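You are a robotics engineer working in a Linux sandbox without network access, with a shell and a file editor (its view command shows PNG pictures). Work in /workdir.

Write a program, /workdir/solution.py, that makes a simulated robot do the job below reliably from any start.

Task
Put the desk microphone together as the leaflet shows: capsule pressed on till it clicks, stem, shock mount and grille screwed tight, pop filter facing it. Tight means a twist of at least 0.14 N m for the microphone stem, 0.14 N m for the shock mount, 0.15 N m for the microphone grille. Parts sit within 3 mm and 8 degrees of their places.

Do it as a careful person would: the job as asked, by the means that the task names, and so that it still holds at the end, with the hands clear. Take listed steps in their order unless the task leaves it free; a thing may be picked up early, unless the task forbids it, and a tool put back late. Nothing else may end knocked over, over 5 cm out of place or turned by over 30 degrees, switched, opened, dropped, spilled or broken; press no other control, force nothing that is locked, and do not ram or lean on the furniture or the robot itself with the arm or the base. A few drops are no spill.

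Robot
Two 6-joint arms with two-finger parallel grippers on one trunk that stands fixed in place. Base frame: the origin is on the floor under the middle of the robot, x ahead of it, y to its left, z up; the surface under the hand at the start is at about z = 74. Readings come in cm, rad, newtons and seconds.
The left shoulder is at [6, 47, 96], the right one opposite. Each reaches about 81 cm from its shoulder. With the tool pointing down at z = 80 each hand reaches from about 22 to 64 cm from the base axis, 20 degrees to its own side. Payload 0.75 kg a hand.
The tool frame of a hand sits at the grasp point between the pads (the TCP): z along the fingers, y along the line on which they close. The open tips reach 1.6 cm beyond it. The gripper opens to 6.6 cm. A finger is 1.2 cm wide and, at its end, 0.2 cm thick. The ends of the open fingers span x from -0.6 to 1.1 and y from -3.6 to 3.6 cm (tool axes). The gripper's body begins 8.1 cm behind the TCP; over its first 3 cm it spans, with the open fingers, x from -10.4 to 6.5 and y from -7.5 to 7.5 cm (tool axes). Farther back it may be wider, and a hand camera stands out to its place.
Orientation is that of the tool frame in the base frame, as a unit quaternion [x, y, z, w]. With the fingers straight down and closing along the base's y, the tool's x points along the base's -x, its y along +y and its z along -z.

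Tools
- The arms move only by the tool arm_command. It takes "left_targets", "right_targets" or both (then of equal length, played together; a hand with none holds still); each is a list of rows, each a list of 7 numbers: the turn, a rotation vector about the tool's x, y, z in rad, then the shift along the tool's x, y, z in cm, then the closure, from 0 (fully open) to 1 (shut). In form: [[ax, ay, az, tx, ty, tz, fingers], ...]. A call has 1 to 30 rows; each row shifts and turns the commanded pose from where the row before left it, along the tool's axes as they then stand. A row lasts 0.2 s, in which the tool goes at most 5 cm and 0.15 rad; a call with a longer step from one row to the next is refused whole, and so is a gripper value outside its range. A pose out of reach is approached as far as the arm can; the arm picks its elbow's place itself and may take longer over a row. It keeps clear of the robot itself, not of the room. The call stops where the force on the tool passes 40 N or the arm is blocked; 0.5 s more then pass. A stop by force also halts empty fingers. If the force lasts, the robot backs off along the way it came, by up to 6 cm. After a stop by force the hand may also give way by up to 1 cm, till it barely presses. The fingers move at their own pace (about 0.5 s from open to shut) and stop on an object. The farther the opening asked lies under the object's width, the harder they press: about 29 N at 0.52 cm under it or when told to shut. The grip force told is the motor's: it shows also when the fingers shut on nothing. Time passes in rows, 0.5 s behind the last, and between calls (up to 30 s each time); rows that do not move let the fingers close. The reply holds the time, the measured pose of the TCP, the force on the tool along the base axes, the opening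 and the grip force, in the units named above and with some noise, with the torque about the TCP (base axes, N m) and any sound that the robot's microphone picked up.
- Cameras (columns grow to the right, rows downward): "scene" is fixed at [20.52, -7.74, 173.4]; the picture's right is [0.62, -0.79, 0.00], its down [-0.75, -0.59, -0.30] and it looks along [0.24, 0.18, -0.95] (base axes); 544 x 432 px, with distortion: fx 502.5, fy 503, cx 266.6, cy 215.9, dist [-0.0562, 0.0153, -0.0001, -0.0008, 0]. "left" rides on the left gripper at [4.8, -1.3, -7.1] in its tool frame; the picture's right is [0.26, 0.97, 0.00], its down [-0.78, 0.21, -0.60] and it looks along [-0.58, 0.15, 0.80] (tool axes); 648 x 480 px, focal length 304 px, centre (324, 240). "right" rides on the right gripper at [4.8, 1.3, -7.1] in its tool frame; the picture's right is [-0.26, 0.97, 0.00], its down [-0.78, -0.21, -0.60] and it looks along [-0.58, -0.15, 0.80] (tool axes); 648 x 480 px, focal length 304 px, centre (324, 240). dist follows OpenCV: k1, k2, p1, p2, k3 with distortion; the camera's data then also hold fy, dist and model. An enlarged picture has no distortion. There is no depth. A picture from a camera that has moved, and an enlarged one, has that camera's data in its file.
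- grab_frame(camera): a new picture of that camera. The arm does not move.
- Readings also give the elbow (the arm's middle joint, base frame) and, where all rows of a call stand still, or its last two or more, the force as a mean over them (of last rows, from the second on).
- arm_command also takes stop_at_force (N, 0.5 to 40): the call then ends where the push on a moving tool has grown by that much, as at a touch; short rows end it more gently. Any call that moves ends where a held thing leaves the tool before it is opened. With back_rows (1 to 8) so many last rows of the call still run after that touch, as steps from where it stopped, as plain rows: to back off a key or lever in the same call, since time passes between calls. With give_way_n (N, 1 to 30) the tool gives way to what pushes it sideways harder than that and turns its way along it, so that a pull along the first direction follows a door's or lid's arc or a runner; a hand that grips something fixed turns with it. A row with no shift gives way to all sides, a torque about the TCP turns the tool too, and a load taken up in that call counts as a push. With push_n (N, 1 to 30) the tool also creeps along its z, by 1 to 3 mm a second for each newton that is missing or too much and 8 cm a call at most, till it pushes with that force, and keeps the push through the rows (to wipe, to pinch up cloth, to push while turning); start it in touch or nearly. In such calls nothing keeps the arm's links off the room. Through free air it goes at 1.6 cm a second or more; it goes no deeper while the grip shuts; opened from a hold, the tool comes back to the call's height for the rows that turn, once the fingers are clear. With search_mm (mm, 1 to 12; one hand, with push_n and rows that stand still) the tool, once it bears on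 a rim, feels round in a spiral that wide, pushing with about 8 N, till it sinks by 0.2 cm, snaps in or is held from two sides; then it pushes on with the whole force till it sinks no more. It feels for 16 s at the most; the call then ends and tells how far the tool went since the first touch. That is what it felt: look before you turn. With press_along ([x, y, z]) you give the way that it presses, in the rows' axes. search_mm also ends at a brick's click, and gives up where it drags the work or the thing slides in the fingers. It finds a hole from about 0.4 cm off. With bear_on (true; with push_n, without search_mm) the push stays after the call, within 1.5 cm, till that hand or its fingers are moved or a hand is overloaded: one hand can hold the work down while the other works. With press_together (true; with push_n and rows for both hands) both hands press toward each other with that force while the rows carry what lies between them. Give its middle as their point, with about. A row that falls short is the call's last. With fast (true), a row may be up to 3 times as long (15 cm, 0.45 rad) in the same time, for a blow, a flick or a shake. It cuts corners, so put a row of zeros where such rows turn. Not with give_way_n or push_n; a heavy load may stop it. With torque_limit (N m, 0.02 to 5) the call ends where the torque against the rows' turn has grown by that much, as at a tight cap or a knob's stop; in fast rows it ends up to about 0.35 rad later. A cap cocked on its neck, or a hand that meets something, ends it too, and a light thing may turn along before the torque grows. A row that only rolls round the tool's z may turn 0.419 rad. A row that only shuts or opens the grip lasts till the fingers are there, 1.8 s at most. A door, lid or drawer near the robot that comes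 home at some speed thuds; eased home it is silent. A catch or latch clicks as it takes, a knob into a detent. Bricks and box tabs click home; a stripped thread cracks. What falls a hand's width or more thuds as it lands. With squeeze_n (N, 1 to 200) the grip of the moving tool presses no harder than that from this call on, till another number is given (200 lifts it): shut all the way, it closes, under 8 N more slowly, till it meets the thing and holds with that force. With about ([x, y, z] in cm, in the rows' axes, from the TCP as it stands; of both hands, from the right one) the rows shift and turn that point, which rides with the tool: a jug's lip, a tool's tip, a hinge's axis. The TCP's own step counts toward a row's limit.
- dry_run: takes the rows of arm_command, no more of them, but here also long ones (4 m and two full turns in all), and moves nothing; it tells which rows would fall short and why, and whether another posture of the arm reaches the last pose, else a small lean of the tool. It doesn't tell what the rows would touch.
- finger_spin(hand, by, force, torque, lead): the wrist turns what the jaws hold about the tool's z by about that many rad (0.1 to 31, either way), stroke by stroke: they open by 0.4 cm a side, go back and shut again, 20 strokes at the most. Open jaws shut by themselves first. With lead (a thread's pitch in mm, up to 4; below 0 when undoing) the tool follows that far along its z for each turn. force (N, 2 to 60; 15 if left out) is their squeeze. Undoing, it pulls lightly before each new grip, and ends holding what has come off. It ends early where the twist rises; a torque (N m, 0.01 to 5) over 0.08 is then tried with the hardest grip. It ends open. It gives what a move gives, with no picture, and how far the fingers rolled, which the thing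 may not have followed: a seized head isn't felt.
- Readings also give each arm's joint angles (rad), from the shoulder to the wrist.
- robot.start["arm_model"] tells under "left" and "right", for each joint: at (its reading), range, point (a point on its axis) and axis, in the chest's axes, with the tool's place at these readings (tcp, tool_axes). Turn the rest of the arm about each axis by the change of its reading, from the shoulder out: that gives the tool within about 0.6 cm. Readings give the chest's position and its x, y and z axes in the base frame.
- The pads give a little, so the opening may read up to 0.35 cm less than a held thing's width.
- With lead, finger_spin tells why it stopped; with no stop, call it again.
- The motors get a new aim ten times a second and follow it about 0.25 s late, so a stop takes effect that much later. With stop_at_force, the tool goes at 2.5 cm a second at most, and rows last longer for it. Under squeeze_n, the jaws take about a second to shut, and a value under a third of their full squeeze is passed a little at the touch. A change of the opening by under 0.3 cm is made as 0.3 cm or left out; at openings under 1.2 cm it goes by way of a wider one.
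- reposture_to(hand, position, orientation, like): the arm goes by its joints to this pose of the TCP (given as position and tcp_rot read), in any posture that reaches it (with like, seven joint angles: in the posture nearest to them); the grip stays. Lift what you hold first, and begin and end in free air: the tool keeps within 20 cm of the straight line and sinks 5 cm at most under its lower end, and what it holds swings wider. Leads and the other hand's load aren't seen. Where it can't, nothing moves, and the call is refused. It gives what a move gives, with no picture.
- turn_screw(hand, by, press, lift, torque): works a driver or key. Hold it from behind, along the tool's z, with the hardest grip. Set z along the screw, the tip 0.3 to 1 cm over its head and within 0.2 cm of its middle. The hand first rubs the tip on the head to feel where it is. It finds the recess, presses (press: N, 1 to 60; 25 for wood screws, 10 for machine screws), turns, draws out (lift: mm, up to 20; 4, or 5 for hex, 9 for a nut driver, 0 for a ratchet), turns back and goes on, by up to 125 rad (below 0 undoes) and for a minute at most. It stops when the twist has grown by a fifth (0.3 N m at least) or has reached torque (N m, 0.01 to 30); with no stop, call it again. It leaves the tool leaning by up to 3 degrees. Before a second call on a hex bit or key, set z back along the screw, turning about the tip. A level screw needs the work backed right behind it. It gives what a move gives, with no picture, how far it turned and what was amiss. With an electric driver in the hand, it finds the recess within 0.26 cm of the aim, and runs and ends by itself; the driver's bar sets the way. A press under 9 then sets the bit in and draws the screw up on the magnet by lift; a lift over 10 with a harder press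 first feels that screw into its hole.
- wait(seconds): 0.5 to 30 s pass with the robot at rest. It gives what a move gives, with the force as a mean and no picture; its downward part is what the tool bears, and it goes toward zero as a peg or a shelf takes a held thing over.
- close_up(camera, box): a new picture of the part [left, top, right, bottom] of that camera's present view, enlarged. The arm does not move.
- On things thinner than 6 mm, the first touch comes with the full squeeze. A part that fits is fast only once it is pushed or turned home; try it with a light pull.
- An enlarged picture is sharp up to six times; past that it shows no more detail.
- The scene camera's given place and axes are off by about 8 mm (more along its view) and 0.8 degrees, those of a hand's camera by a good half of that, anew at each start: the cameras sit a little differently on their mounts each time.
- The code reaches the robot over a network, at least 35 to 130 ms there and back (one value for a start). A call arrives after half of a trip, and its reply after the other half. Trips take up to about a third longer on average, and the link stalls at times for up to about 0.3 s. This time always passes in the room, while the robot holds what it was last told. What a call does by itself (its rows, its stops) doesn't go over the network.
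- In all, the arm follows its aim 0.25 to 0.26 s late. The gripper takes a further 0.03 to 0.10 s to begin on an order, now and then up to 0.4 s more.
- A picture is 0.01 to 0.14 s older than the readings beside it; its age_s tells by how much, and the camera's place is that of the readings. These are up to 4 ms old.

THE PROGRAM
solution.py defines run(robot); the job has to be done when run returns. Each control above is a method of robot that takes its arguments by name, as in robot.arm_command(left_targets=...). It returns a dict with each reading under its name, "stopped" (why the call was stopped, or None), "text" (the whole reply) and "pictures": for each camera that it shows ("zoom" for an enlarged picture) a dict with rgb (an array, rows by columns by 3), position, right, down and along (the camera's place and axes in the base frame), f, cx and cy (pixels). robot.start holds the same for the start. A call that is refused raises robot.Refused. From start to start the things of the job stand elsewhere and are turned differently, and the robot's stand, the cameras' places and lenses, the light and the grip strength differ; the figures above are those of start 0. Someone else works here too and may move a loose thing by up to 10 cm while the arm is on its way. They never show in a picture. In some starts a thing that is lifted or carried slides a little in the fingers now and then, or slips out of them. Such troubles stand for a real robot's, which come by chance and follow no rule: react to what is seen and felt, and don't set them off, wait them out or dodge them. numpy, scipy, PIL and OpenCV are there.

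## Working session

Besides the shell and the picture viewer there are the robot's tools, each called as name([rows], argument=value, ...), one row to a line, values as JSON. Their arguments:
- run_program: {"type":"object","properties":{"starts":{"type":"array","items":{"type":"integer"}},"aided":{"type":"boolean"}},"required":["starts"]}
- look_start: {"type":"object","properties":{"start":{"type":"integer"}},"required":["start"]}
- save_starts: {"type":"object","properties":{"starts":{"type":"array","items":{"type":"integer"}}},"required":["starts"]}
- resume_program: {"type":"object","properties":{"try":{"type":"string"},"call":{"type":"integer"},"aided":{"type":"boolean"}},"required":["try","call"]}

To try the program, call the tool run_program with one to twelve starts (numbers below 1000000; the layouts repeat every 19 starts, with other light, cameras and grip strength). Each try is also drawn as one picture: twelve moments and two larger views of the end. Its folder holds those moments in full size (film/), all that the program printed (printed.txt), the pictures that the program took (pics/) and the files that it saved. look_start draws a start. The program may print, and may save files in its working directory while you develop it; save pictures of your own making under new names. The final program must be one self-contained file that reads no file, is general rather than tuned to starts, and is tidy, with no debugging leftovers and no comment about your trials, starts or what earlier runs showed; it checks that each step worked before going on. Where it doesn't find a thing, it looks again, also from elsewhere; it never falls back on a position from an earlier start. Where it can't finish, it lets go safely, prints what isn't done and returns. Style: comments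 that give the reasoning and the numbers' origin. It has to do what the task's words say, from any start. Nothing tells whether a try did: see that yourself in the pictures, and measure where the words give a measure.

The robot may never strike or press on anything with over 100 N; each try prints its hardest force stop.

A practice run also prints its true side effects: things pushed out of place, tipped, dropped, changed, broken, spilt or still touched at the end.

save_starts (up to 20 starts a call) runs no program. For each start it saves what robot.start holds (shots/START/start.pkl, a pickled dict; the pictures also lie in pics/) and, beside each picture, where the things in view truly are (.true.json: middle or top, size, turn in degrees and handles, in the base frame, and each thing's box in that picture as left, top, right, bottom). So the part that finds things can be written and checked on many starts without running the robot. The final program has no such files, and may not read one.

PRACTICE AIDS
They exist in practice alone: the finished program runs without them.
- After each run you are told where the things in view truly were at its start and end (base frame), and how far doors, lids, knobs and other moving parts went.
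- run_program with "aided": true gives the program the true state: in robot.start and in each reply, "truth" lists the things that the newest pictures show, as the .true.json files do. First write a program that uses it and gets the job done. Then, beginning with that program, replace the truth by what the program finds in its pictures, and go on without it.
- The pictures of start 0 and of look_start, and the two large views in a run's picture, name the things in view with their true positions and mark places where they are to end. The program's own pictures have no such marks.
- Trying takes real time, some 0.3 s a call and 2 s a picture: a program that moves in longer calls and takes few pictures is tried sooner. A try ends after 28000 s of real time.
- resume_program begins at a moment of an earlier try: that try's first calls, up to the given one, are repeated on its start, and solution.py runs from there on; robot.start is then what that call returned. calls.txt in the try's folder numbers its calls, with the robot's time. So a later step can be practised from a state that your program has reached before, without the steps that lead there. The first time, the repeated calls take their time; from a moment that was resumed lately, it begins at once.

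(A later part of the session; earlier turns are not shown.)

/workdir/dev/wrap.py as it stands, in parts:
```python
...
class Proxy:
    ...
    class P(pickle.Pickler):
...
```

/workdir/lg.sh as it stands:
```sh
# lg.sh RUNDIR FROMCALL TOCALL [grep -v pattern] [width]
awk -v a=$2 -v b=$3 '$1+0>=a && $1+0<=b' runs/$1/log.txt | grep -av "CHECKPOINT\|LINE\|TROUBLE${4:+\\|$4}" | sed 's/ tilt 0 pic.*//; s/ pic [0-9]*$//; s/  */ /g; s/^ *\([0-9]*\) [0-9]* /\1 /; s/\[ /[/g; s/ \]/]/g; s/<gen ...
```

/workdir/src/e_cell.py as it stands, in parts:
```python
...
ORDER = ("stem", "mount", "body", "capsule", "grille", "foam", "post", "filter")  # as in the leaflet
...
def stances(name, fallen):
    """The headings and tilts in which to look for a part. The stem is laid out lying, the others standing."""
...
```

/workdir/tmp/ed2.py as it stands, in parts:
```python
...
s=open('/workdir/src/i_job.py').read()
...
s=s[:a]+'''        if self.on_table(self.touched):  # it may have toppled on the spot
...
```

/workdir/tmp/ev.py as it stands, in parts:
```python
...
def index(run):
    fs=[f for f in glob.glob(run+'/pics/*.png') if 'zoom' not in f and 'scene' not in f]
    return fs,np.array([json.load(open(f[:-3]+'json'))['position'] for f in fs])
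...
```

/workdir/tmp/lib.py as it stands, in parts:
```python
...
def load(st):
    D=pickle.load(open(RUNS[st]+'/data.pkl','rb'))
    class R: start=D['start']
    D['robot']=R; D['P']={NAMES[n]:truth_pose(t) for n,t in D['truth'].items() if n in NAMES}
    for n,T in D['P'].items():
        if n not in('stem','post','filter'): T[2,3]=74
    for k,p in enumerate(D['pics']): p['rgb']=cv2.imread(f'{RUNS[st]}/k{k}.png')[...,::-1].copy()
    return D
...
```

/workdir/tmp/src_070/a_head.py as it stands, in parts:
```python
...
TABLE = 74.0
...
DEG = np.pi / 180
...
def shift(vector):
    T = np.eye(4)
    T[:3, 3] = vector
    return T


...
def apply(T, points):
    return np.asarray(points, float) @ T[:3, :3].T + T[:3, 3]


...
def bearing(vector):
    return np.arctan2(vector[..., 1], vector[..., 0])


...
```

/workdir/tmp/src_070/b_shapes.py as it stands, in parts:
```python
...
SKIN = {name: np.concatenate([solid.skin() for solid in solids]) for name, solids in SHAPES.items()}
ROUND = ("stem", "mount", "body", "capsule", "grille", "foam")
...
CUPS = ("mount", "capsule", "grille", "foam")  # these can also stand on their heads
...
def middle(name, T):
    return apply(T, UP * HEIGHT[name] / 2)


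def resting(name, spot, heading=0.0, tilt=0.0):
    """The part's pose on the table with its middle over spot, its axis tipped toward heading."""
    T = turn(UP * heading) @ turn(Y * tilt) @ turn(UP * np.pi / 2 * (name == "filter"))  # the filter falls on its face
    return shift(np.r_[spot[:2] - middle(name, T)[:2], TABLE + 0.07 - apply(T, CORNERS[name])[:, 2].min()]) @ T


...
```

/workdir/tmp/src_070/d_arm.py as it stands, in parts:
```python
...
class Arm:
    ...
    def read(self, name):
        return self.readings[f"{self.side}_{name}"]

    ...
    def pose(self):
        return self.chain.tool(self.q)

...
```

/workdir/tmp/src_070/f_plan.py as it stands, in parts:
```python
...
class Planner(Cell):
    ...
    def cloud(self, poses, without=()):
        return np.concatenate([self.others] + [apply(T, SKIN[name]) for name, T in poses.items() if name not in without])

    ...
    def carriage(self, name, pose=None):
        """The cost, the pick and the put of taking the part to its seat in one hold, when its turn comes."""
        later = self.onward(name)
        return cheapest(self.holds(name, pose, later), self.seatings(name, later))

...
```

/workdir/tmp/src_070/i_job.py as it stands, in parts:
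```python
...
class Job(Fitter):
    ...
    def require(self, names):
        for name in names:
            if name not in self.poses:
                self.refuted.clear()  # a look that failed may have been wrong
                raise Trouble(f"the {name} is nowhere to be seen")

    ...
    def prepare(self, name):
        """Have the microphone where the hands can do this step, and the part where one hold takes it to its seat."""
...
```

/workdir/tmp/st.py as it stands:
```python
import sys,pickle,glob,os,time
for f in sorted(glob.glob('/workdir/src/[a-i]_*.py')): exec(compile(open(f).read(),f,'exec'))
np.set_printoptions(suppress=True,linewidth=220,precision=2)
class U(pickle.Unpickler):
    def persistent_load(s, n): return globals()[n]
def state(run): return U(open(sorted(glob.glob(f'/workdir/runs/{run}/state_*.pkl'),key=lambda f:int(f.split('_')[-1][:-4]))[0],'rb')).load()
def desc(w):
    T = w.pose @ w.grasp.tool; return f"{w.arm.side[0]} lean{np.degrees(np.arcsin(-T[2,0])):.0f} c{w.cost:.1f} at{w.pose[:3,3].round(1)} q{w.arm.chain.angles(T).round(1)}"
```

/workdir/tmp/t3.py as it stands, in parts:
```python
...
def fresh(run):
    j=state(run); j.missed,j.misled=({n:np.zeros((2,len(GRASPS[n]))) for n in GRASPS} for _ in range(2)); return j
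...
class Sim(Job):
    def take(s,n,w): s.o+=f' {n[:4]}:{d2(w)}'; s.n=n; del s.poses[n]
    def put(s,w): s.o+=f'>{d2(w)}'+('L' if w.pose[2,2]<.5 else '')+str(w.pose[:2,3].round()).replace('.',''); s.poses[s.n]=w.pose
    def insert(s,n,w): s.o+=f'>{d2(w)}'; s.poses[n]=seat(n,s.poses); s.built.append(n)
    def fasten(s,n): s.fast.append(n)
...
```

```bash
cd /workdir; for d in runs/069_*; do echo "== $d"; grep -a "RESULT\|trouble\|END\|Error\|stance\|STOP" $d/log.txt | grep -av "trouble: dropped" | sed 's/np.float64//g; s/  */ /g' | cut -c1-130 | head -60; done
```

```text
== runs/069_start38
 95 192 STOP stopped in row 1 (right hand): the held thing left the tool; the commanded pose is now the measured one
 244 375 RESULT DROP mount from [33.44 8.21 86.91] to ([33.0, 7.4, 76.2], -57.0, 0)
 280 432 stance mount 1 [ 0.54 0.43 -0.22] ([33.0, 7.4, 76.2], -57.0, 0)
 282 432 RESULT ok mount 1 ([33.0, 7.4, 76.2], -57.0, 0) 0.2
 309 469 RESULT DROP filter from [ 49.13 -11.89 88.03] to ([33.9, -21.4, 74.7], -172.0, 94)
 345 526 stance filter 93 [ 0.8 0.61 -0.43] ([33.9, -21.4, 74.7], -172.0, 94)
 382 577 !! trouble: no hand can get at the filter
 417 628 stance mount 1 [0.74 0.5 0.06] ([49.4, -29.2, 76.2], -55.0, 0)
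 423 647 stance filter 95 [ 0.86 0.49 -0.39] ([33.9, -21.4, 74.7], -172.0, 94)
 424 647 !! trouble: no hand can get at the filter
 459 706 stance mount 0 [ 0.82 0.45 -0.04] ([49.4, -29.2, 76.2], -55.0, 0)
 465 728 stance filter 90 [ 0.7 0.43 -0.05] ([33.9, -21.4, 74.7], -172.0, 94)
 466 728 !! trouble: no hand can get at the filter
 501 788 stance mount 1 [0.71 0.45 0.03] ([49.4, -29.2, 76.2], -55.0, 0)
 507 809 stance filter 90 [ 0.72 0.43 -0.07] ([33.9, -21.4, 74.7], -172.0, 94)
 508 809 !! trouble: no hand can get at the filter
 543 867 stance mount 2 [ 0.96 0.53 -0.23] ([49.4, -29.2, 76.2], -55.0, 0)
 549 888 stance filter 93 [ 0.76 0.64 -0.46] ([33.9, -21.4, 74.7], -172.0, 94)
 550 888 !! trouble: no hand can get at the filter
 585 948 stance mount 1 [0.71 0.45 0.07] ([49.4, -29.2, 76.2], -55.0, 0)
 591 970 stance filter 93 [ 0.82 0.53 -0.25] ([33.9, -21.4, 74.7], -172.0, 94)
 592 970 RESULT FAILED filter
 617 1015 RESULT DROP stem from [38.1 5.97 86.22] to ([37.5, 5.2, 76.3], -102.0, 0)
 655 1082 stance stem 1 [ 0.72 0.49 -0.13] ([37.5, 5.2, 76.3], -102.0, 0)
 662 1108 stance filter 93 [ 0.82 0.56 -0.4 ] ([33.9, -21.4, 74.7], -172.0, 94)
 664 1108 RESULT ok stem 1 ([37.5, 5.2, 76.3], -102.0, 0) 0.5
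 691 1161 RESULT DROP body from [39.06 0.84 87.57] to ([38.4, 0.1, 79.9], 84.0, 0)
 729 1236 stance body 1 [ 0.74 0.49 -0. ] ([38.4, 0.1, 79.9], 84.0, 0)
 737 1266 stance filter 93 [ 0.81 0.6 -0.45] ([33.9, -21.4, 74.7], -172.0, 94)
 739 1266 RESULT ok body 1 ([38.4, 0.1, 79.9], 84.0, 0) 1.1
 755 1295 STOP stopped in row 1 (right hand): the held thing left the tool; the commanded pose is now the measured one
 765 1308 RESULT DROP foam from [ 41.45 -18.99 87.1 ] to ([40.8, -19.4, 76.8], 5.0, 0)
 801 1365 stance foam 4 [ 0.87 0.49 -0.19] ([40.8, -19.4, 76.8], 5.0, 0)
 807 1383 stance filter 91 [ 0.73 0.45 -0.06] ([33.7, -21.4, 74.7], -173.0, 94)
 809 1383 RESULT ok foam 1 ([40.8, -19.4, 76.8], 5.0, 0) 0.7
 835 1432 RESULT DROP grille from [56.72 20.28 88.03] to ([42.9, 18.1, 76.1], -84.0, 90)
 872 1496 stance grille 90 [ 0.52 0.46 -0.12] ([42.9, 18.1, 76.1], -84.0, 90)
 879 1521 stance filter 91 [ 0.76 0.41 -0.05] ([33.7, -21.4, 74.7], -173.0, 94)
 881 1521 RESULT ok grille 1 ([42.9, 18.1, 76.1], -84.0, 90) 6.1
 906 1565 RESULT DROP capsule from [48.83 22.83 81.8 ] to ([48.4, 22.2, 74.9], 168.0, 0)
 943 1629 stance capsule 2 [ 0.65 0.46 -0.28] ([48.4, 22.2, 74.9], 168.0, 0)
 950 1653 stance filter 91 [ 0.71 0.43 -0. ] ([33.7, -21.4, 74.7], -173.0, 94)
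 952 1653 RESULT ok capsule 1 ([48.4, 22.2, 74.9], 168.0, 0) 5.2
 977 1694 RESULT DROP post from [50.06 -6.97 86.25] to ([49.5, -7.5, 81.0], -54.0, 0)
1013 1754 stance filter 94 [ 0.76 0.47 -0.14] ([33.7, -21.4, 74.7], -173.0, 94)
1015 1754 RESULT ok post 1 ([49.5, -7.5, 81.0], -54.0, 0) 1.1
1015 1754 END ['base'] cpu 377 real 1206 mem 539
== runs/069_start39
 96 229 STOP stopped in row 1 (right hand): the held thing left the tool; the commanded pose is now the measured one
 122 250 !! trouble: the foam has slid in the fingers
 156 303 stance foam 4 [ 0.08 -0.01 -0.13] ([41.4, -15.4, 76.8], -94.0, 0)
 166 325 !! trouble: the mount is not where it was expected
 203 393 stance mount 1 [-0.26 0.53 0.09] ([75.1, 17.6, 76.2], -73.0, 0)
 233 444 RESULT DROP capsule from [53.69 -4.69 87.62] to ([53.7, -4.7, 74.9], -62.0, 0)
 268 499 stance capsule 1 [-0.01 0.12 -0.21] ([53.7, -4.7, 74.9], -62.0, 0)
 270 499 RESULT ok capsule 1 ([53.7, -4.7, 74.9], -62.0, 0) 7.6
 270 499 RESULT skip stem
 294 529 RESULT DROP filter from [ 49.54 -17.22 89.6 ] to ([39.4, -26.8, 74.7], 54.0, 94)
 328 586 stance filter 88 [-0.82 1.56 -0.23] ([39.4, -26.8, 74.7], 54.0, 94)
 343 608 STOP stopped in row 1 (right hand): the held thing left the tool; the commanded pose is now the measured one
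 441 740 !! trouble: no hand can get at the filter
 476 797 stance stem 1 [-0.14 -0.09 -0.1 ] ([29.1, 9.9, 76.3], 44.0, 0)
 482 816 stance filter 94 [ 0.06 -0.01 -0.14] ([39.4, -26.8, 74.7], 54.0, 94)
 562 908 RESULT ok filter 2 ([28.9, -25.1, 78.7], 99.0, 38) 0.4
 589 949 RESULT DROP grille from [41.99 3.04 87.34] to ([45.6, 16.1, 76.1], -14.0, 90)
 625 1020 stance grille 89 [-0.26 0.17 -0.08] ([45.6, 16.1, 76.1], -14.0, 90)
 631 1035 stance filter 94 [ 0.15 -0.14 -0.13] ([29.6, -24.5, 74.7], 113.0, 94)
 633 1035 RESULT ok grille 1 ([45.6, 16.1, 76.1], -14.0, 90) 5.8
 661 1092 RESULT DROP body from [57.28 -6.36 85.22] to ([68.6, 15.2, 76.1], 49.0, 90)
 698 1161 stance body 90 [-0.34 0.45 -0.01] ([68.6, 15.2, 76.1], 49.0, 90)
 704 1179 stance capsule 1 [-0.12 0.16 -0.06] ([53.4, 5.6, 74.9], 132.0, 0)
 706 1179 RESULT ok body 1 ([68.6, 15.2, 76.1], 49.0, 90) 8.0
 732 1226 RESULT DROP post from [ 50.96 -16.95 87.3 ] to ([56.0, -23.2, 76.1], 122.0, 91)
 766 1282 stance post 90 [ 0.05 0.06 -0.22] ([56.0, -23.2, 76.1], 122.0, 91)
 781 1310 !! trouble: the fingers don't get to the post
 816 1365 stance post 91 [ 0.11 0.12 -0.26] ([55.8, -23.3, 76.1], 121.0, 91)
 831 1393 !! trouble: the fingers don't get to the post
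 866 1447 stance post 91 [ 0.02 0.08 -0.18] ([55.7, -23.3, 76.1], 121.0, 91)
 881 1472 !! trouble: the fingers don't get to the post
 915 1526 stance post 90 [ 0.1 0.05 -0.16] ([55.6, -23.3, 76.1], 120.0, 91)
 954 1578 !! trouble: no hand can set the filter down anywhere
 988 1632 stance post 0 [ 0.03 -0.08 -0.09] ([43.9, -26.2, 79.8], -90.0, 0)
 990 1632 RESULT ok post 5 ([43.9, -26.2, 79.8], -90.0, 0) 2.0
1004 1655 STOP stopped in row 1 (right hand): the held thing left the tool; the commanded pose is now the measured one
1014 1670 RESULT DROP foam from [ 43.63 -21.13 92.71] to ([43.6, -21.0, 76.8], -80.0, 0)
1048 1725 stance foam 0 [ 0.04 0.01 -0.08] ([43.6, -21.0, 76.8], -80.0, 0)
1050 1725 RESULT ok foam 1 ([43.6, -21.0, 76.8], -80.0, 0) 2.2
1050 1725 END ['base'] cpu 286 real 1094 mem 479
== runs/069_start40
 92 216 STOP stopped in row 1 (right hand): the held thing left the tool; the commanded pose is now the measured one
 281 455 RESULT DROP body from [33.2 -0.48 87.42] to ([33.2, -0.4, 78.6], 69.0, 0)
 316 529 stance body 3 [-0.04 -0.27 -0. ] ([33.2, -0.4, 78.6], 69.0, 0)
 318 529 RESULT ok body 1 ([33.2, -0.4, 78.6], 69.0, 0) 0.2
 323 551 !! trouble: the stem is not where it was expected
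 356 603 stance stem 1 [-0.19 -0.14 -0.08] ([59.0, -38.9, 76.3], -48.0, 0)
 384 641 RESULT DROP post from [43.68 -7.13 85.51] to ([38.4, 0.1, 75.6], 90.0, 100)
 419 705 stance post REFUTED ([38.4, 0.1, 75.6], 90.0, 100)
 425 733 stance post 99 [-0.07 -0.09 -0.2 ] ([38.4, 0.1, 75.6], 90.0, 100)
 504 830 RESULT ok post 1 ([38.2, 6.5, 79.8], 89.0, 0) 4.0
 528 863 RESULT DROP mount from [44.82 -1.05 87.07] to ([54.1, 10.2, 76.2], -95.0, 180)
 563 930 stance mount 179 [-0.18 0.11 -0.05] ([54.1, 10.2, 76.2], -95.0, 180)
 600 987 !! trouble: the mount is not where it was expected
 635 1065 stance mount 1 [-0.08 0.02 -0.02] ([53.8, 5.1, 76.2], -35.0, 0)
 644 1099 stance body 0 [0.02 0.04 0.02] ([29.1, 4.1, 78.6], 79.0, 0)
 646 1099 RESULT ok mount 2 ([53.8, 5.1, 76.2], -35.0, 0) 0.9
 669 1137 RESULT DROP filter from [ 58.37 -22.23 83.42] to ([63.2, -21.7, 75.9], -72.0, 107)
 702 1216 stance filter 110 [-0.14 -0.19 -0.25] ([63.2, -21.7, 75.9], -72.0, 107)
 722 1300 stance body 0 [ 0.01 0.06 -0.01] ([29.1, 4.1, 78.6], 79.0, 0)
 723 1300 !! trouble: no hand can get at the filter
 756 1378 stance body 0 [-0.01 0.07 -0.01] ([29.1, 4.1, 78.6], 79.0, 0)
 762 1396 stance filter 107 [-0.12 -0.12 -0.09] ([63.2, -21.7, 75.9], -72.0, 107)
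 763 1396 !! trouble: no hand can get at the filter
 796 1458 stance filter 107 [-0.09 -0.1 -0.13] ([63.2, -21.7, 75.9], -72.0, 107)
 797 1458 !! trouble: no hand can get at the filter
 830 1522 stance filter 107 [-0.14 -0.16 -0.1 ] ([63.2, -21.7, 75.9], -72.0, 107)
 831 1522 !! trouble: no hand can get at the filter
 864 1586 stance filter 108 [-0.11 -0.15 -0.28] ([63.2, -21.7, 75.9], -72.0, 107)
 865 1586 !! trouble: no hand can get at the filter
 898 1651 stance filter 107 [-0.11 -0.13 -0.1 ] ([63.2, -21.7, 75.9], -72.0, 107)
 899 1651 RESULT FAILED filter
 913 1676 STOP stopped in row 1 (right hand): the held thing left the tool; the commanded pose is now the measured one
 923 1689 RESULT DROP foam from [ 42.63 -16.35 91.33] to ([42.7, -16.2, 76.8], -66.0, 0)
 956 1747 stance foam 0 [-0.07 -0.08 -0.04] ([42.7, -16.2, 76.8], -66.0, 0)
 962 1764 stance filter 108 [-0.04 0.05 -0.42] ([63.2, -21.7, 75.9], -72.0, 107)
 964 1764 RESULT ok foam 1 ([42.7, -16.2, 76.8], -66.0, 0) 1.1
 991 1815 RESULT DROP grille from [33.53 7.11 88.41] to ([21.2, 28.4, 76.1], -28.0, 90)
1026 1905 stance body REFUTED ([28.9, 4.1, 78.6], 82.0, 0)
1035 1937 stance grille 91 [0.29 0.62 0.19] ([21.2, 28.4, 76.1], -28.0, 90)
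1042 1957 stance filter 103 [ 0.22 -0.52 -0.26] ([63.2, -21.7, 75.9], -72.0, 107)
1049 2005 stance body REFUTED ([28.9, 4.1, 78.6], 82.0, 0)
1068 2060 stance body 0 [ 0.06 -0.01 -0.01] ([28.9, 4.1, 78.6], 82.0, 0)
1070 2060 RESULT ok grille 1 ([21.2, 28.4, 76.1], -28.0, 90) 9.4
1098 2110 RESULT DROP capsule from [43.01 4.22 91.03] to ([43.2, 4.2, 74.9], 119.0, 0)
1133 2174 stance capsule 1 [-0.09 0.01 -0.18] ([43.2, 4.2, 74.9], 119.0, 0)
1135 2174 RESULT ok capsule 1 ([43.2, 4.2, 74.9], 119.0, 0) 6.3
1135 2174 END ['base'] cpu 614 real 1600 mem 488
== runs/069_start41
 83 205 !! trouble: the foam is not where it was expected
 118 256 stance foam 4 [-0.14 -0.01 -0.19] ([41.3, -13.9, 76.8], -94.0, 0)
 143 286 RESULT DROP post from [ 55.83 -16.18 86.36] to ([47.7, -21.3, 74.9], 88.0, 91)
 179 338 stance post 91 [-0.14 -0.04 -0.27] ([47.7, -21.3, 74.9], 88.0, 91)
 233 403 STOP stopped in row 1 (right hand): the held thing left the tool; the commanded pose is now the measured one
 370 575 RESULT ok post 1 ([47.2, -25.6, 79.8], -1.0, 0) 2.4
 394 603 RESULT DROP grille from [ 50.26 -34.8 83.18] to ([55.0, -44.3, 76.2], 50.0, 180)
 430 678 stance stem 1 [-0.18 -0.15 -0.22] ([29.3, -1.8, 76.3], -62.0, 0)
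 438 703 stance grille 179 [-0.23 -0.24 -0.25] ([55.0, -44.3, 76.2], 50.0, 180)
 477 760 RESULT ok grille 1 ([32.4, 16.3, 76.1], 179.0, 90) 8.0
 502 794 RESULT DROP capsule from [ 36.78 -10.25 94.77] to ([37.0, -10.1, 74.9], -129.0, 0)
 537 846 stance capsule 0 [-0.17 0.06 -0.19] ([37.0, -10.1, 74.9], -129.0, 0)
 539 846 RESULT ok capsule 1 ([37.0, -10.1, 74.9], -129.0, 0) 7.4
 565 890 RESULT DROP body from [44.82 -5.18 87.77] to ([36.7, -2.8, 76.1], 73.0, 90)
 601 974 stance body 91 [-0.22 0.06 -0.04] ([36.7, -2.8, 76.1], 73.0, 90)
 607 994 stance stem 99 [ 18.91 -24.01 -1.19] ([29.3, -1.8, 76.3], -62.0, 0)
 609 994 RESULT ok body 1 ([36.7, -2.8, 76.1], 73.0, 90) 6.3
 623 1013 STOP stopped in row 1 (right hand): the held thing left the tool; the commanded pose is now the measured one
 633 1026 RESULT DROP foam from [ 38.72 -31.63 84.14] to ([39.0, -31.1, 76.8], -123.0, 0)
 668 1105 stance foam 0 [-0.17 0.01 -0.35] ([39.0, -31.1, 76.8], -123.0, 0)
 689 1190 stance stem 2 [-0.2 -0.07 -0.14] ([29.3, -1.8, 76.3], -62.0, 0)
 691 1190 RESULT ok foam 1 ([39.0, -31.1, 76.8], -123.0, 0) 0.5
 719 1244 RESULT DROP mount from [40.19 -5.6 87.06] to ([40.7, -11.9, 76.2], -166.0, 180)
 754 1303 stance mount 179 [-0.15 -0.09 -0.22] ([40.7, -11.9, 76.2], -166.0, 180)
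 761 1332 stance body 89 [-0.21 -0.08 -0.24] ([37.8, 0.8, 76.1], 73.0, 90)
 880 1502 !! trouble: the mount is not where it was expected
 917 1594 stance mount 53 [-0.26 -0.14 0.03] ([27.1, -34.5, 76.4], -169.0, 54)
 937 1676 stance stem 1 [-0.19 -0.09 -0.16] ([29.3, -1.8, 76.3], -62.0, 0)
 939 1676 RESULT ok mount 2 ([27.1, -34.5, 76.4], -169.0, 54) 4.4
 968 1724 RESULT DROP filter from [ 56.51 -21.71 87.69] to ([62.0, -20.0, 75.5], -75.0, 103)
1003 1787 stance stem REFUTED ([29.3, -1.8, 76.3], -62.0, 0)
1009 1802 stance filter 102 [-0.19 -0.13 -0.2 ] ([62.0, -20.0, 75.5], -75.0, 103)
1030 1888 stance stem 1 [-0.21 -0.07 -0.09] ([29.3, -1.8, 76.3], -62.0, 0)
1031 1888 !! trouble: no hand can get at the filter
1067 1947 stance filter 102 [-0.16 -0.13 -0.25] ([62.0, -20.0, 75.5], -75.0, 103)
1068 1947 !! trouble: no hand can get at the filter
1103 2008 stance filter 103 [-0.19 -0.14 -0.21] ([62.0, -20.0, 75.5], -75.0, 103)
1104 2008 !! trouble: no hand can get at the filter
1139 2069 stance filter 103 [-0.19 -0.22 -0.19] ([62.0, -20.0, 75.5], -75.0, 103)
1140 2069 !! trouble: no hand can get at the filter
1175 2131 stance filter 102 [-0.18 -0.16 -0.21] ([62.0, -20.0, 75.5], -75.0, 103)
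1176 2131 !! trouble: no hand can get at the filter
1211 2221 stance filter 102 [-0.24 -0.08 -0.19] ([62.0, -20.0, 75.5], -75.0, 103)
1232 2308 stance stem 1 [-0.19 -0.07 -0.16] ([29.3, -1.8, 76.3], -62.0, 0)
1233 2308 RESULT FAILED filter
1262 2356 RESULT DROP stem from [29.33 -1.88 81.76] to ([29.4, -1.7, 76.3], -61.0, 0)
1299 2438 stance stem 101 None None
1306 2463 stance filter 103 [-0.19 -0.16 -0.2 ] ([62.0, -20.0, 75.5], -75.0, 103)
1307 2463 !! trouble: no hand can get at the stem
1343 2556 stance stem 1 [-0.09 -0.16 -0.25] ([29.4, -1.7, 76.3], -61.0, 0)
1351 2584 stance filter 103 [-0.17 -0.16 -0.2 ] ([62.0, -20.0, 75.5], -75.0, 103)
1353 2584 RESULT ok stem 2 ([29.4, -1.7, 76.3], -61.0, 0) 0.5
1353 2584 END ['base'] cpu 761 real 1914 mem 510
```

```bash
cd /workdir; grep -a "examine\|stance\|poses" runs/069_start41/log.txt | sed 's/np.float64//g; s/  */ /g' | grep -a "stem" | cut -c1-110 | grep -av poses | head -30; echo; grep -a "examine\|stance" runs/069_start40/log.txt | sed 's/np.float64//g; s/  */ /g' | cut -c1-110 | grep -a "body\|post"; ls runs/069_start41/pics | head -30; ls runs/069_start41 | head -40; sh lg.sh 069_start39 328 640 "meas\|let go\|lowered" 170
```

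```text
 423 642 examine stem [29. -1.88 76.32]
 430 678 stance stem 1 [-0.18 -0.15 -0.22] ([29.3, -1.8, 76.3], -62.0, 0)
 601 974 examine stem [ 48.35 -26.79 75.23]
 607 994 stance stem 99 [ 18.91 -24.01 -1.19] ([29.3, -1.8, 76.3], -62.0, 0)
 682 1166 examine stem [29.2 -2.3 76.34]
 689 1190 stance stem 2 [-0.2 -0.07 -0.14] ([29.3, -1.8, 76.3], -62.0, 0)
 930 1653 examine stem [29.21 -2.25 76.36]
 937 1676 stance stem 1 [-0.19 -0.09 -0.16] ([29.3, -1.8, 76.3], -62.0, 0)
 997 1765 examine stem [ 65.11 -17.66 75.26]
1003 1787 stance stem REFUTED ([29.3, -1.8, 76.3], -62.0, 0)
1023 1866 examine stem [29.23 -2.27 76.35]
1030 1888 stance stem 1 [-0.21 -0.07 -0.09] ([29.3, -1.8, 76.3], -62.0, 0)
1225 2284 examine stem [29.24 -2.28 76.38]
1232 2308 stance stem 1 [-0.19 -0.07 -0.16] ([29.3, -1.8, 76.3], -62.0, 0)
1292 2398 examine stem [69.8 25.94 75.29]
1299 2438 stance stem 101 None None
1336 2515 examine stem [29.16 -1.81 76.28]
1343 2556 stance stem 1 [-0.09 -0.16 -0.25] ([29.4, -1.7, 76.3], -61.0, 0)

 309 497 examine body [33.08 -0.4 78.52]
 316 529 stance body 3 [-0.04 -0.27 -0. ] ([33.2, -0.4, 78.6], 69.0, 0)
 412 683 examine post [32.27 -2.89 79.86]
 419 705 stance post REFUTED ([38.4, 0.1, 75.6], 90.0, 100)
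 419 705 examine post [37.72 0.24 74.97]
 425 733 stance post 99 [-0.07 -0.09 -0.2 ] ([38.4, 0.1, 75.6], 90.0, 100)
 635 1065 examine body [28.93 4.39 78.52]
 644 1099 stance body 0 [0.02 0.04 0.02] ([29.1, 4.1, 78.6], 79.0, 0)
 716 1279 examine body [29.01 3.96 78.54]
 722 1300 stance body 0 [ 0.01 0.06 -0.01] ([29.1, 4.1, 78.6], 79.0, 0)
 750 1351 examine body [28.97 3.91 78.47]
 756 1378 stance body 0 [-0.01 0.07 -0.01] ([29.1, 4.1, 78.6], 79.0, 0)
1019 1858 examine body [50.84 0.05 78.58]
1026 1905 stance body REFUTED ([28.9, 4.1, 78.6], 82.0, 0)
1042 1957 examine body [50.84 0.05 78.58]
1049 2005 stance body REFUTED ([28.9, 4.1, 78.6], 82.0, 0)
1062 2039 examine body [28.76 4.04 78.54]
1068 2060 stance body 0 [ 0.06 -0.01 -0.01] ([28.9, 4.1, 78.6], 82.0, 0)
000_left.json
000_left.png
000_right.json
000_right.png
000_scene.json
000_scene.png
004_zoom.json
004_zoom.png
005_zoom.json
005_zoom.png
006_zoom.json
006_zoom.png
007_zoom.json
007_zoom.png
008_zoom.json
008_zoom.png
009_zoom.json
009_zoom.png
010_zoom.json
010_zoom.png
011_zoom.json
011_zoom.png
016_left.json
016_left.png
018_left.json
018_left.png
021_left.json
021_left.png
023_left.json
023_left.png
calls.txt
film
film.png
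fits
log.txt
pics
printed.txt
solution.py
state_80.pkl
328 stance filter 88 [-0.82 1.56 -0.23] ([39.4, -26.8, 74.7], 54.0, 94)
329 poses base[43. -3.]:[-0.04 0.07 0.] stem[48. 15.]L:[-0.43 0.03 0.06] body[63. -7.]:[-0.04 0.33 0.02] grille[41. 12.]:[-0.2 -0.17 0.05] board[54. -21.]:[0.13 0.08 -0.1
329 GRIP foam r lean4 c0.0 at[41.6 -15.3 73.9] q[0.7 0.7 1.6 -0. 0.8 0.1]
332 find foam q0.78 l22 d [0.1 -0.1 0.] [-0.26 0.01 0.1] err [0.02 -0. -0.04]
336 find foam q0.80 l22 d [0.1 -0.1 -0.] [-0.05 -0.01 -0.] err [-0.02 -0.02 -0.04]
343 gap 5.2
348 PUT r lean0 c0.0 at[47. -35. 74.] q[0.3 0.6 1.7 0. 0.8 -0.1]
366 find foam q0.95 l24 d [0.2 -0.3 -0.] [0.06 -0.01 -0.04] err [0.04 -0.02 -0.03]
367 GRIP stem l lean0 c2.3 at[48.2 15.4 75.7] q[-0.6 0.8 1.3 0. 1. -2.1]
372 find stem q0.84 l23 d [0.1 -0. -0.4] [0.1 -0.02 0.01] err [-0.32 0.01 0.07] tilt 100
376 find stem q0.90 l21 d [0. 0. 0.4] [-0.04 -0.02 0.] err [-0.38 -0.01 0.08] tilt 100
383 gap 2.62
388 PUT l lean0 c1.9 at[35.6 24.2 75.6] q[-0.7 0.5 2. -0. 0.7 1.1]
403 find stem q0.77 l22 d [-0.1 0. -2.] [0.32 0.09 -0.05] err [-0.27 0.18 0.08] tilt 97
404 GRIP stem l lean50 c7.5 at[35.9 24.3 75.6] q[-1. 0.9 1.5 0.6 1.4 -2.6]
407 find stem q0.69 l28 d [-0.1 0. 0.5] [-0.12 -0.25 -0.17] err [-0.37 -0.07 -0.09] tilt 97
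412 find stem q0.69 l26 d [-0.2 0.1 -0.5] [0.01 0.08 -0.07] err [-0.37 0.01 -0.15] tilt 97
419 gap 1.78
424 PUT l lean-50 c7.1 at[29. 10. 74.] q[-0.6 0.7 1.9 -1.2 0.9 -0.7]
440 find stem q0.85 l25 d [0. -0. 0.] [-0.17 -0.13 0.09] err [-0.27 -0.03 0.14]
441 !! trouble: no hand can get at the filter
470 examine stem [28.83 9.87 76.41]
476 stance stem 1 [-0.14 -0.09 -0.1] ([29.1, 9.9, 76.3], 44.0, 0)
476 examine filter [39.27 -25.5 74.84]
482 stance filter 94 [0.06 -0.01 -0.14] ([39.4, -26.8, 74.7], 54.0, 94)
483 poses base[43. -3.]:[-0.04 0.07 0.] body[63. -7.]:[-0.04 0.33 0.02] grille[41. 12.]:[-0.2 -0.17 0.05] board[54. -21.]:[0.13 0.08 -0.13] post[53. -16.]:[0.06 -0.02 -0.
483 GRIP filter r lean-4 c6.4 at[43.5 -29.7 74.9] q[0.5 0.5 1.9 -0.1 0.7 -2.]
486 find filter q0.93 l49 d [-0.3 0.2 -0.2] [0.08 -0.05 0.08] err [0.14 -0.05 -0.05] tilt 94
490 find filter q0.91 l38 d [-0.2 0. 0.1] [0. -0. -0.] err [0.14 -0.05 -0.06] tilt 94
498 gap 1.68
503 PUT r lean-3 c5.0 at[30.7 -28.5 75.] q[0.6 0.4 2.2 0. 0.6 0.1]
520 find filter q0.90 l40 d [-0.2 0.8 0.4] [0.27 0.13 -0.02] err [-0.04 -0.14 -0.] tilt 94
521 GRIP filter r lean-44 c7.9 at[31. -28.4 75.] q[0.6 0.8 1.5 0.1 1.5 0.]
524 find filter q0.91 l40 d [0.4 0.4 0.1] [0.06 -0.02 0.09] err [0.02 -0.15 0.07] tilt 94
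529 find filter q0.90 l35 d [0.5 0.1 -0.2] [-0.03 -0.03 -0.04] err [-0. -0.19 0.04] tilt 94
538 gap 1.7
543 PUT r lean50 c8.0 at[29. -26. 74.] q[0.5 0.8 1.7 0.4 1.5 -2.8]
560 find filter q0.48 l29 d [-0.2 0. -3.6] [-0.71 -0.12 0.] err [-1.01 -0.8 0.33] tilt 37
562 RESULT ok filter 2 ([28.9, -25.1, 78.7], 99.0, 38) 0.4
562 GRIP grille l lean40 c2.0 at[41.5 11.7 74.1] q[-0.6 1. 1.1 -0.6 1.5 2.2]
568 find grille q0.79 l14 d [-0. -0.1 -0.] [-0.03 0.18 -0.2] err [-0.24 0.01 -0.15]
572 find grille q0.81 l20 d [0. 0. 0.] [0.08 0.02 0.02] err [-0.16 0.03 -0.12]
579 gap 4.02
586 HEARD thud
589 RESULT DROP grille from [41.99 3.04 87.34] to ([45.6, 16.1, 76.1], -14.0, 90)
589 !! trouble: dropped
618 examine grille [45.32 16.31 76.19]
625 stance grille 89 [-0.26 0.17 -0.08] ([45.6, 16.1, 76.1], -14.0, 90)
625 examine filter [29.65 -24.62 74.82]
631 stance filter 94 [0.15 -0.14 -0.13] ([29.6, -24.5, 74.7], 113.0, 94)
632 poses base[43. -3.]:[-0.04 0.07 0.] body[63. -7.]:[-0.04 0.33 0.02] board[54. -21.]:[0.13 0.08 -0.13] post[53. -16.]:[0.06 -0.02 -0.06] mount[75. 18.]:[-0.26 0.53 0.0
633 RESULT ok grille 1 ([45.6, 16.1, 76.1], -14.0, 90) 5.8
633 GRIP body r lean40 c2.5 at[62.5 -7.5 74.] q[0.7 1. 0.9 -0.4 0.6 0.6]
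640 find body q0.93 l55 d [0. -0. 0.] [0.03 -0.23 -0.1] err [-0. 0.1 -0.09]
```

```bash
cd /workdir; cat tmp/t3.py; ls runs/06[5-9]_*/state_*.pkl | awk -F/ '{print $2}' | sort | uniq -c | awk '{printf "%s:%s ", $2, $1}'; ls runs | tail -40 | tr '\n' ' '
```

```text
exec(open('/workdir/tmp/st.py').read())
def fresh(run):
    j=state(run); j.missed,j.misled=({n:np.zeros((2,len(GRASPS[n]))) for n in GRASPS} for _ in range(2)); return j
def d2(w):
    T=w.pose@w.grasp.tool; return f"{w.arm.side[0]}{np.degrees(np.arcsin(-T[2,0])):.0f}/{w.cost:.0f}"
class Sim(Job):
    def take(s,n,w): s.o+=f' {n[:4]}:{d2(w)}'; s.n=n; del s.poses[n]
    def put(s,w): s.o+=f'>{d2(w)}'+('L' if w.pose[2,2]<.5 else '')+str(w.pose[:2,3].round()).replace('.',''); s.poses[s.n]=w.pose
    def insert(s,n,w): s.o+=f'>{d2(w)}'; s.poses[n]=seat(n,s.poses); s.built.append(n)
    def fasten(s,n): s.fast.append(n)
    def use(s,a): pass
    def slide(s):
        s.o+=f' W{s.spot[:2]}'
        while norm((s.site-s.poses['base'])[:2,3])>1.5:
            a,step=s.leg(s.fast[:3][-1]); s.o+=f" base:{d2(a)}:{norm(step):.0f}"; s.poses|={n:shift(step)@s.poses[n] for n in s.built}
def simulate(j,tag):
    j.__class__=Sim; j.o=tag; t0=time.time()
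    try: j.work()
    except Trouble as e: j.o+=' TROUBLE '+str(e)
    print(j.o,f'{time.time()-t0:.0f}s',flush=True)
if __name__=='__main__':
  for run in sys.argv[1:]: simulate(fresh(run),run[4:])
065_start13:1 065_start14:1 065_start15:1 065_start17:1 065_start18:1 065_start3:1 066_start19:1 066_start22:1 066_start25:1 066_start26:1 066_start30:1 066_start31:1 067_start20:1 067_start21:1 067_start23:1 067_start24:1 067_start27:1 067_start28:1 068_start32:1 068_start33:1 068_start34:1 068_start35:1 068_start36:1 068_start37:1 069_start38:1 069_start39:1 069_start40:1 069_start41:1 058_start9 059_start8 060_start8 061_start8 062_start8 063_start8 064_start11 064_start12 064_start13 064_start14 064_start15 064_start16 065_start13 065_start14 065_start15 065_start17 065_start18 065_start3 066_start19 066_start22 066_start25 066_start26 066_start30 066_start31 067_start20 067_start21 067_start23 067_start24 067_start27 067_start28 068_start32 068_start33 068_start34 068_start35 068_start36 068_start37 069_start38 069_start39 069_start40 069_start41 
```

```bash
cd /workdir; cat tmp/st.py; cat > tmp/mc.py <<'EOF'
# Monte Carlo of the planner: at a part's turn it is moved (mode m) or dropped (mode d); can the plan go on?
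exec(open('/workdir/tmp/t3.py').read().split("if __name__")[0])
RUNS=sorted({int(d.split('start')[1])%19:os.path.basename(d) for d in sorted(glob.glob('/workdir/runs/06[5-9]_*')) if glob.glob(d+'/state_*.pkl')}.items())
class Stop(Exception): pass
def before(run):
    f=f'/workdir/tmp/mc_{run}.pkl'
    if os.path.exists(f): return pickle.load(open(f,'rb'))
    j=fresh(run); j.__class__=Sim; j.o=''; snaps={}
    j.require(ORDER)
    for n in ORDER:
        j.prepare(n); _,pick,put=j.carriage(n); snaps[n]=(dict(j.poses),j.spot,put.pose[:3,3]); j.take(n,pick); j.insert(n,put); j.fasten(n)
    pickle.dump(snaps,open(f,'wb')); return snaps
def case(run,n,mode,seed):
    rng=np.random.default_rng(seed); j=fresh(run); j.__class__=Sim; poses,j.spot,goal=before(run)[n]; j.poses=dict(poses)
    j.built=['base',*ORDER[:ORDER.index(n)]]; j.fast=list(j.built); P=j.poses.pop(n); pts=j.cloud(j.poses)
    for _ in range(500):
        if mode=='m':
            a=rng.uniform(0,6.3); T=shift(rng.uniform(5,10)*np.array([np.cos(a),np.sin(a),0]))@P
        else:
            spot=P[:3,3]+(goal-P[:3,3])*rng.uniform(0,1)**2+rng.normal(0,7,3); st=stances(n,True)
            st=[s for s in st if s[1]==st[-1][1]] if n in CUPS and rng.random()<.2 else [s for s in st if .1<s[1]<3]
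            T=resting(n,spot,*st[rng.integers(len(st))])
        c=middle(n,T)
        if 22<c[0]<76 and abs(c[1])<44 and KDTree(pts[pts[:,2]<TABLE+6][:,:2]).query(apply(T,SKIN[n])[:,:2])[0].min()>(2 if mode=='m' else .5): break
    j.poses[n]=T; j.o=f'{run[4:]} {mode}{seed} {n} {c[:2].round()} h{bearing(T[:3,2])/DEG:.0f} t{np.degrees(np.arccos(np.clip(T[2,2],-1,1))):.0f}'
    return j
def trial(run,n,mode,seed):
    j=case(run,n,mode,seed); t0=time.time()
    try:
        j.prepare(n); _,pick,put=j.carriage(n); j.take(n,pick); j.insert(n,put); j.o+=' OK'
    except Trouble as e: j.o+=' TROUBLE '+str(e)
    print(j.o,f'{time.time()-t0:.0f}s',flush=True)
if __name__=='__main__':
    part,mode,names,count=int(sys.argv[1]),sys.argv[2],sys.argv[3].split(','),int(sys.argv[4])
    for _,run in RUNS[part::2]:
        for n in (names if names!=['all'] else ORDER if mode=='d' else ROUND):
            for seed in range(count): trial(run,n,mode,seed+100*ORDER.index(n)+1000*int(run.split('start')[1]))
EOF
export OMP_NUM_THREADS=1 OPENBLAS_NUM_THREADS=1
(timeout 550 python3 tmp/mc.py 0 d all 2 > tmp/d0.txt 2>&1 &  timeout 550 python3 tmp/mc.py 1 d all 2 > tmp/d1.txt 2>&1; wait); cat tmp/d0.txt tmp/d1.txt | grep -c OK;  cat tmp/d0.txt tmp/d1.txt | grep -v OK | cut -c1-200
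```

```text
import sys,pickle,glob,os,time
for f in sorted(glob.glob('/workdir/src/[a-i]_*.py')): exec(compile(open(f).read(),f,'exec'))
np.set_printoptions(suppress=True,linewidth=220,precision=2)
class U(pickle.Unpickler):
    def persistent_load(s, n): return globals()[n]
def state(run): return U(open(sorted(glob.glob(f'/workdir/runs/{run}/state_*.pkl'),key=lambda f:int(f.split('_')[-1][:-4]))[0],'rb')).load()
def desc(w):
    T = w.pose @ w.grasp.tool; return f"{w.arm.side[0]} lean{np.degrees(np.arcsin(-T[2,0])):.0f} c{w.cost:.1f} at{w.pose[:3,3].round(1)} q{w.arm.chain.angles(T).round(1)}"
154
start38 d38600 post [59. -3.] h0 t90 TROUBLE no hand can get at the post 0s
start39 d39100 mount [74.  3.] h36 t54 TROUBLE no hand can get at the mount 1s
start39 d39701 filter [54.  0.] h36 t93 TROUBLE no hand can get at the filter 0s
start24 d24701 filter [55. -3.] h36 t93 TROUBLE no hand can get at the filter 0s
start26 d26701 filter [ 62. -18.] h0 t93 TROUBLE no hand can get at the filter 0s
```

```bash
cd /workdir; cat tmp/d0.txt tmp/d1.txt | grep filter | cut -c1-200; cat tmp/d0.txt tmp/d1.txt | awk '{t=$NF; sub("s","",t); if (t+0>25) print}' | cut -c1-220
```

```text
start38 d38700 filter [ 51. -24.] h-144 t93 filt:r-23/8>r-23/7L[ 40 -18] filt:r-43/8>r50/10[ 41 -20] filt:r0/0>r0/0 OK 1s
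start38 d38701 filter [ 34. -14.] h144 t93 filt:r-3/5>r-3/5L[ 40 -25] filt:r-43/8>r50/8[ 38 -26] filt:r0/0>r0/0 OK 1s
start40 d40700 filter [ 52. -38.] h-60 t93 filt:r-43/8>r50/11[ 47 -23] filt:r10/0>r10/1 OK 0s
start40 d40701 filter [ 47. -18.] h-48 t93 filt:r-3/6>r-3/5L[ 42 -30] filt:r-43/8>r50/11[ 44 -26] filt:r10/0>r10/1 OK 1s
start23 d23700 filter [ 28. -26.] h-48 t93 filt:r-43/8>r50/8[ 32 -26] filt:r0/0>r0/0 OK 0s
start23 d23701 filter [ 41. -26.] h0 t93 filt:r-43/8>r50/8[ 38 -26] filt:r0/0>r0/0 OK 0s
start25 d25700 filter [ 38. -10.] h-36 t93 filt:r-23/7>r-23/6L[ 49 -30] filt:r-43/9>r50/8[ 38 -26] filt:r20/1>r20/0 OK 1s
start25 d25701 filter [52.  5.] h108 t93 filt:l-43/9>l50/10[44 16] filt:l20/1>l20/0 OK 0s
start27 d27700 filter [ 32. -17.] h-96 t93 filt:r-43/10>r50/8[ 35 -26] filt:r10/0>r10/0 OK 0s
start27 d27701 filter [ 44. -12.] h144 t93 filt:r-3/6>r-3/5L[ 34 -27] filt:r-43/8>r50/8[ 38 -26] filt:r10/0>r10/0 OK 1s
start39 d39700 filter [ 52. -37.] h24 t93 filt:r-33/7>r-33/9L[45 11] filt:l-43/8>l50/9[41  7] filt:r30/1>r30/1 OK 2s
start39 d39701 filter [54.  0.] h36 t93 TROUBLE no hand can get at the filter 0s
start41 d41700 filter [ 58. -34.] h36 t93 filt:r-3/5>r-3/5L[ 43 -27] filt:r-43/8>r50/12[ 47 -29] filt:r0/0>r0/0 OK 1s
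start41 d41701 filter [ 57. -35.] h12 t93 filt:r-3/5>r-3/5L[ 43 -27] filt:r-43/8>r50/12[ 47 -29] filt:r0/0>r0/0 OK 1s
start24 d24700 filter [ 43. -16.] h144 t93 filt:r-3/6>r-3/5L[ 43 -25] filt:r-43/8>r50/11[ 41 -23] filt:r10/0>r10/0 OK 1s
start24 d24701 filter [55. -3.] h36 t93 TROUBLE no hand can get at the filter 0s
start26 d26700 filter [ 57. -41.] h-36 t93 filt:r-3/5>r-3/5L[ 31 -28] filt:r-43/8>r50/8[ 38 -26] filt:r0/0>r0/0 OK 2s
start26 d26701 filter [ 62. -18.] h0 t93 TROUBLE no hand can get at the filter 0s
start28 d28700 filter [ 54. -39.] h36 t93 filt:r-3/5>r-3/5L[ 43 -27] filt:r-43/8>r50/8[ 38 -26] filt:r10/0>r10/0 OK 2s
start40 d40300 capsule [42.  8.] h96 t90 caps:l0/3>l0/3L[42 10] caps:l50/7>l-40/6[44 13] caps:l30/4>l30/2 OK 30s
start25 d25300 capsule [47. 23.] h60 t90 caps:l0/3>l0/3L[50 15] caps:l50/7>l-40/6[53 25] caps:l0/2>l0/1 OK 26s
start25 d25301 capsule [33. 10.] h-168 t90 caps:l0/6>l0/4L[54 20] caps:l50/7>l-40/6[53 25] caps:l0/2>l0/1 OK 37s
start27 d27301 capsule [53. 21.] h48 t90 caps:l0/3>l0/3L[41 26] caps:l50/7>l-40/6[44 22] caps:l10/2>l10/2 OK 32s
start24 d24301 capsule [47. 24.] h60 t90 caps:l40/7>l40/6L[47  8] caps:r50/8>r-40/6[ 50 -35] caps:r0/2>r0/1 OK 26s
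start26 d26001 stem [40.  1.] h72 t100 stem:l0/4>l0/2L[33 18] stem:l50/7>l-50/7[29  7] stem:r10/0>r10/0 OK 26s
start26 d26301 capsule [ 45. -23.] h-48 t90 caps:r0/3>r0/3L[ 44 -36] caps:r-40/7>r50/6[ 44 -32] caps:r0/2>r0/1 OK 27s
```

```bash
cd /workdir; sed -n '565,600p' runs/069_start41/calls.txt | cut -c1-90 | grep -v arm_command; ls runs/069_start41/pics | grep png | awk -F_ '$1>=565 && $1<=610' | tr '\n' ' '; cat mont.py
```

```text
565 890.5 s grab_frame
575 906.5 s close_up
576 906.6 s close_up
577 906.7 s close_up
578 906.7 s close_up
579 906.8 s close_up
580 906.9 s close_up
581 907.0 s close_up
582 907.1 s close_up
584 911.9 s grab_frame
586 914.7 s grab_frame
588 917.6 s grab_frame
591 928.3 s grab_frame
593 931.2 s grab_frame
595 934.1 s grab_frame
597 968.0 s grab_frame
599 971.1 s grab_frame
565_left.png 568_right.png 570_right.png 572_right.png 575_right.png 577_right.png 579_right.png 580_scene.png 581_scene.png 586_left.png 590_left.png 602_left.png 607_scene.png import sys
from PIL import Image
def mont(files,out,cols=3,w=None):
    ims=[Image.open(f).convert('RGB') if isinstance(f,str) else Image.fromarray(f) for f in files]
    if w: ims=[i.resize((w,int(i.height*w/i.width)),Image.LANCZOS) for i in ims]
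    W=max(i.width for i in ims);H=max(i.height for i in ims)
    rows=(len(ims)+cols-1)//cols
    M=Image.new('RGB',(W*cols,H*rows))
    for k,i in enumerate(ims): M.paste(i,(k%cols*W,k//cols*H))
    M.save(out)
if __name__=='__main__':
    mont(sys.argv[4:],sys.argv[1],int(sys.argv[2]),int(sys.argv[3]))
```

```bash
cd /workdir; ls runs/069_start41/pics | grep png | wc -l; ls runs/069_start41/pics | grep png | awk -F_ '$1>=470 && $1<=610' | tr '\n' ' '; cat runs/069_start41/pics/580_scene.json | head -c 600; grep -a "pic [0-9]*$" runs/069_start41/log.txt | awk '$1>540 && $1<640 {print $1, $NF}' | tr '\n' ';'
```

```text
473
470_left.png 474_right.png 476_right.png 478_right.png 479_scene.png 482_right.png 486_right.png 498_right.png 501_right.png 516_right.png 518_scene.png 522_right.png 527_right.png 538_right.png 543_scene.png 552_zoom.png 553_zoom.png 554_zoom.png 555_zoom.png 556_zoom.png 557_zoom.png 558_zoom.png 559_zoom.png 561_left.png 563_left.png 565_left.png 568_right.png 570_right.png 572_right.png 575_right.png 577_right.png 579_right.png 580_scene.png 581_scene.png 586_left.png 590_left.png 602_left.png 607_scene.png {"position": [14.24, -4.55, 167.45], "right": [-0.239, -0.971, 0.0], "down": [-0.923, 0.2271, -0.3107], "along": [0.3017, -0.0742, -0.9505], "f": 424.8, "cx": 266.6, "cy": 215.9, "fy": 425.3, "dist": [-0.0562, 0.0153, -0.0001, -0.0008, 0], "model": "radial", "age_s": 0.106}544 165;548 166;560 167;560 167;560 167;612 191;616 192;628 193;628 193;628 193;
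```

```bash
cd /workdir; P=runs/069_start41/pics; python3 mont.py tmp/o.png 4 400 $P/580_scene.png $P/561_left.png $P/563_left.png $P/568_right.png $P/570_right.png $P/575_right.png $P/577_right.png $P/579_right.png
```

```text
(no output)
```

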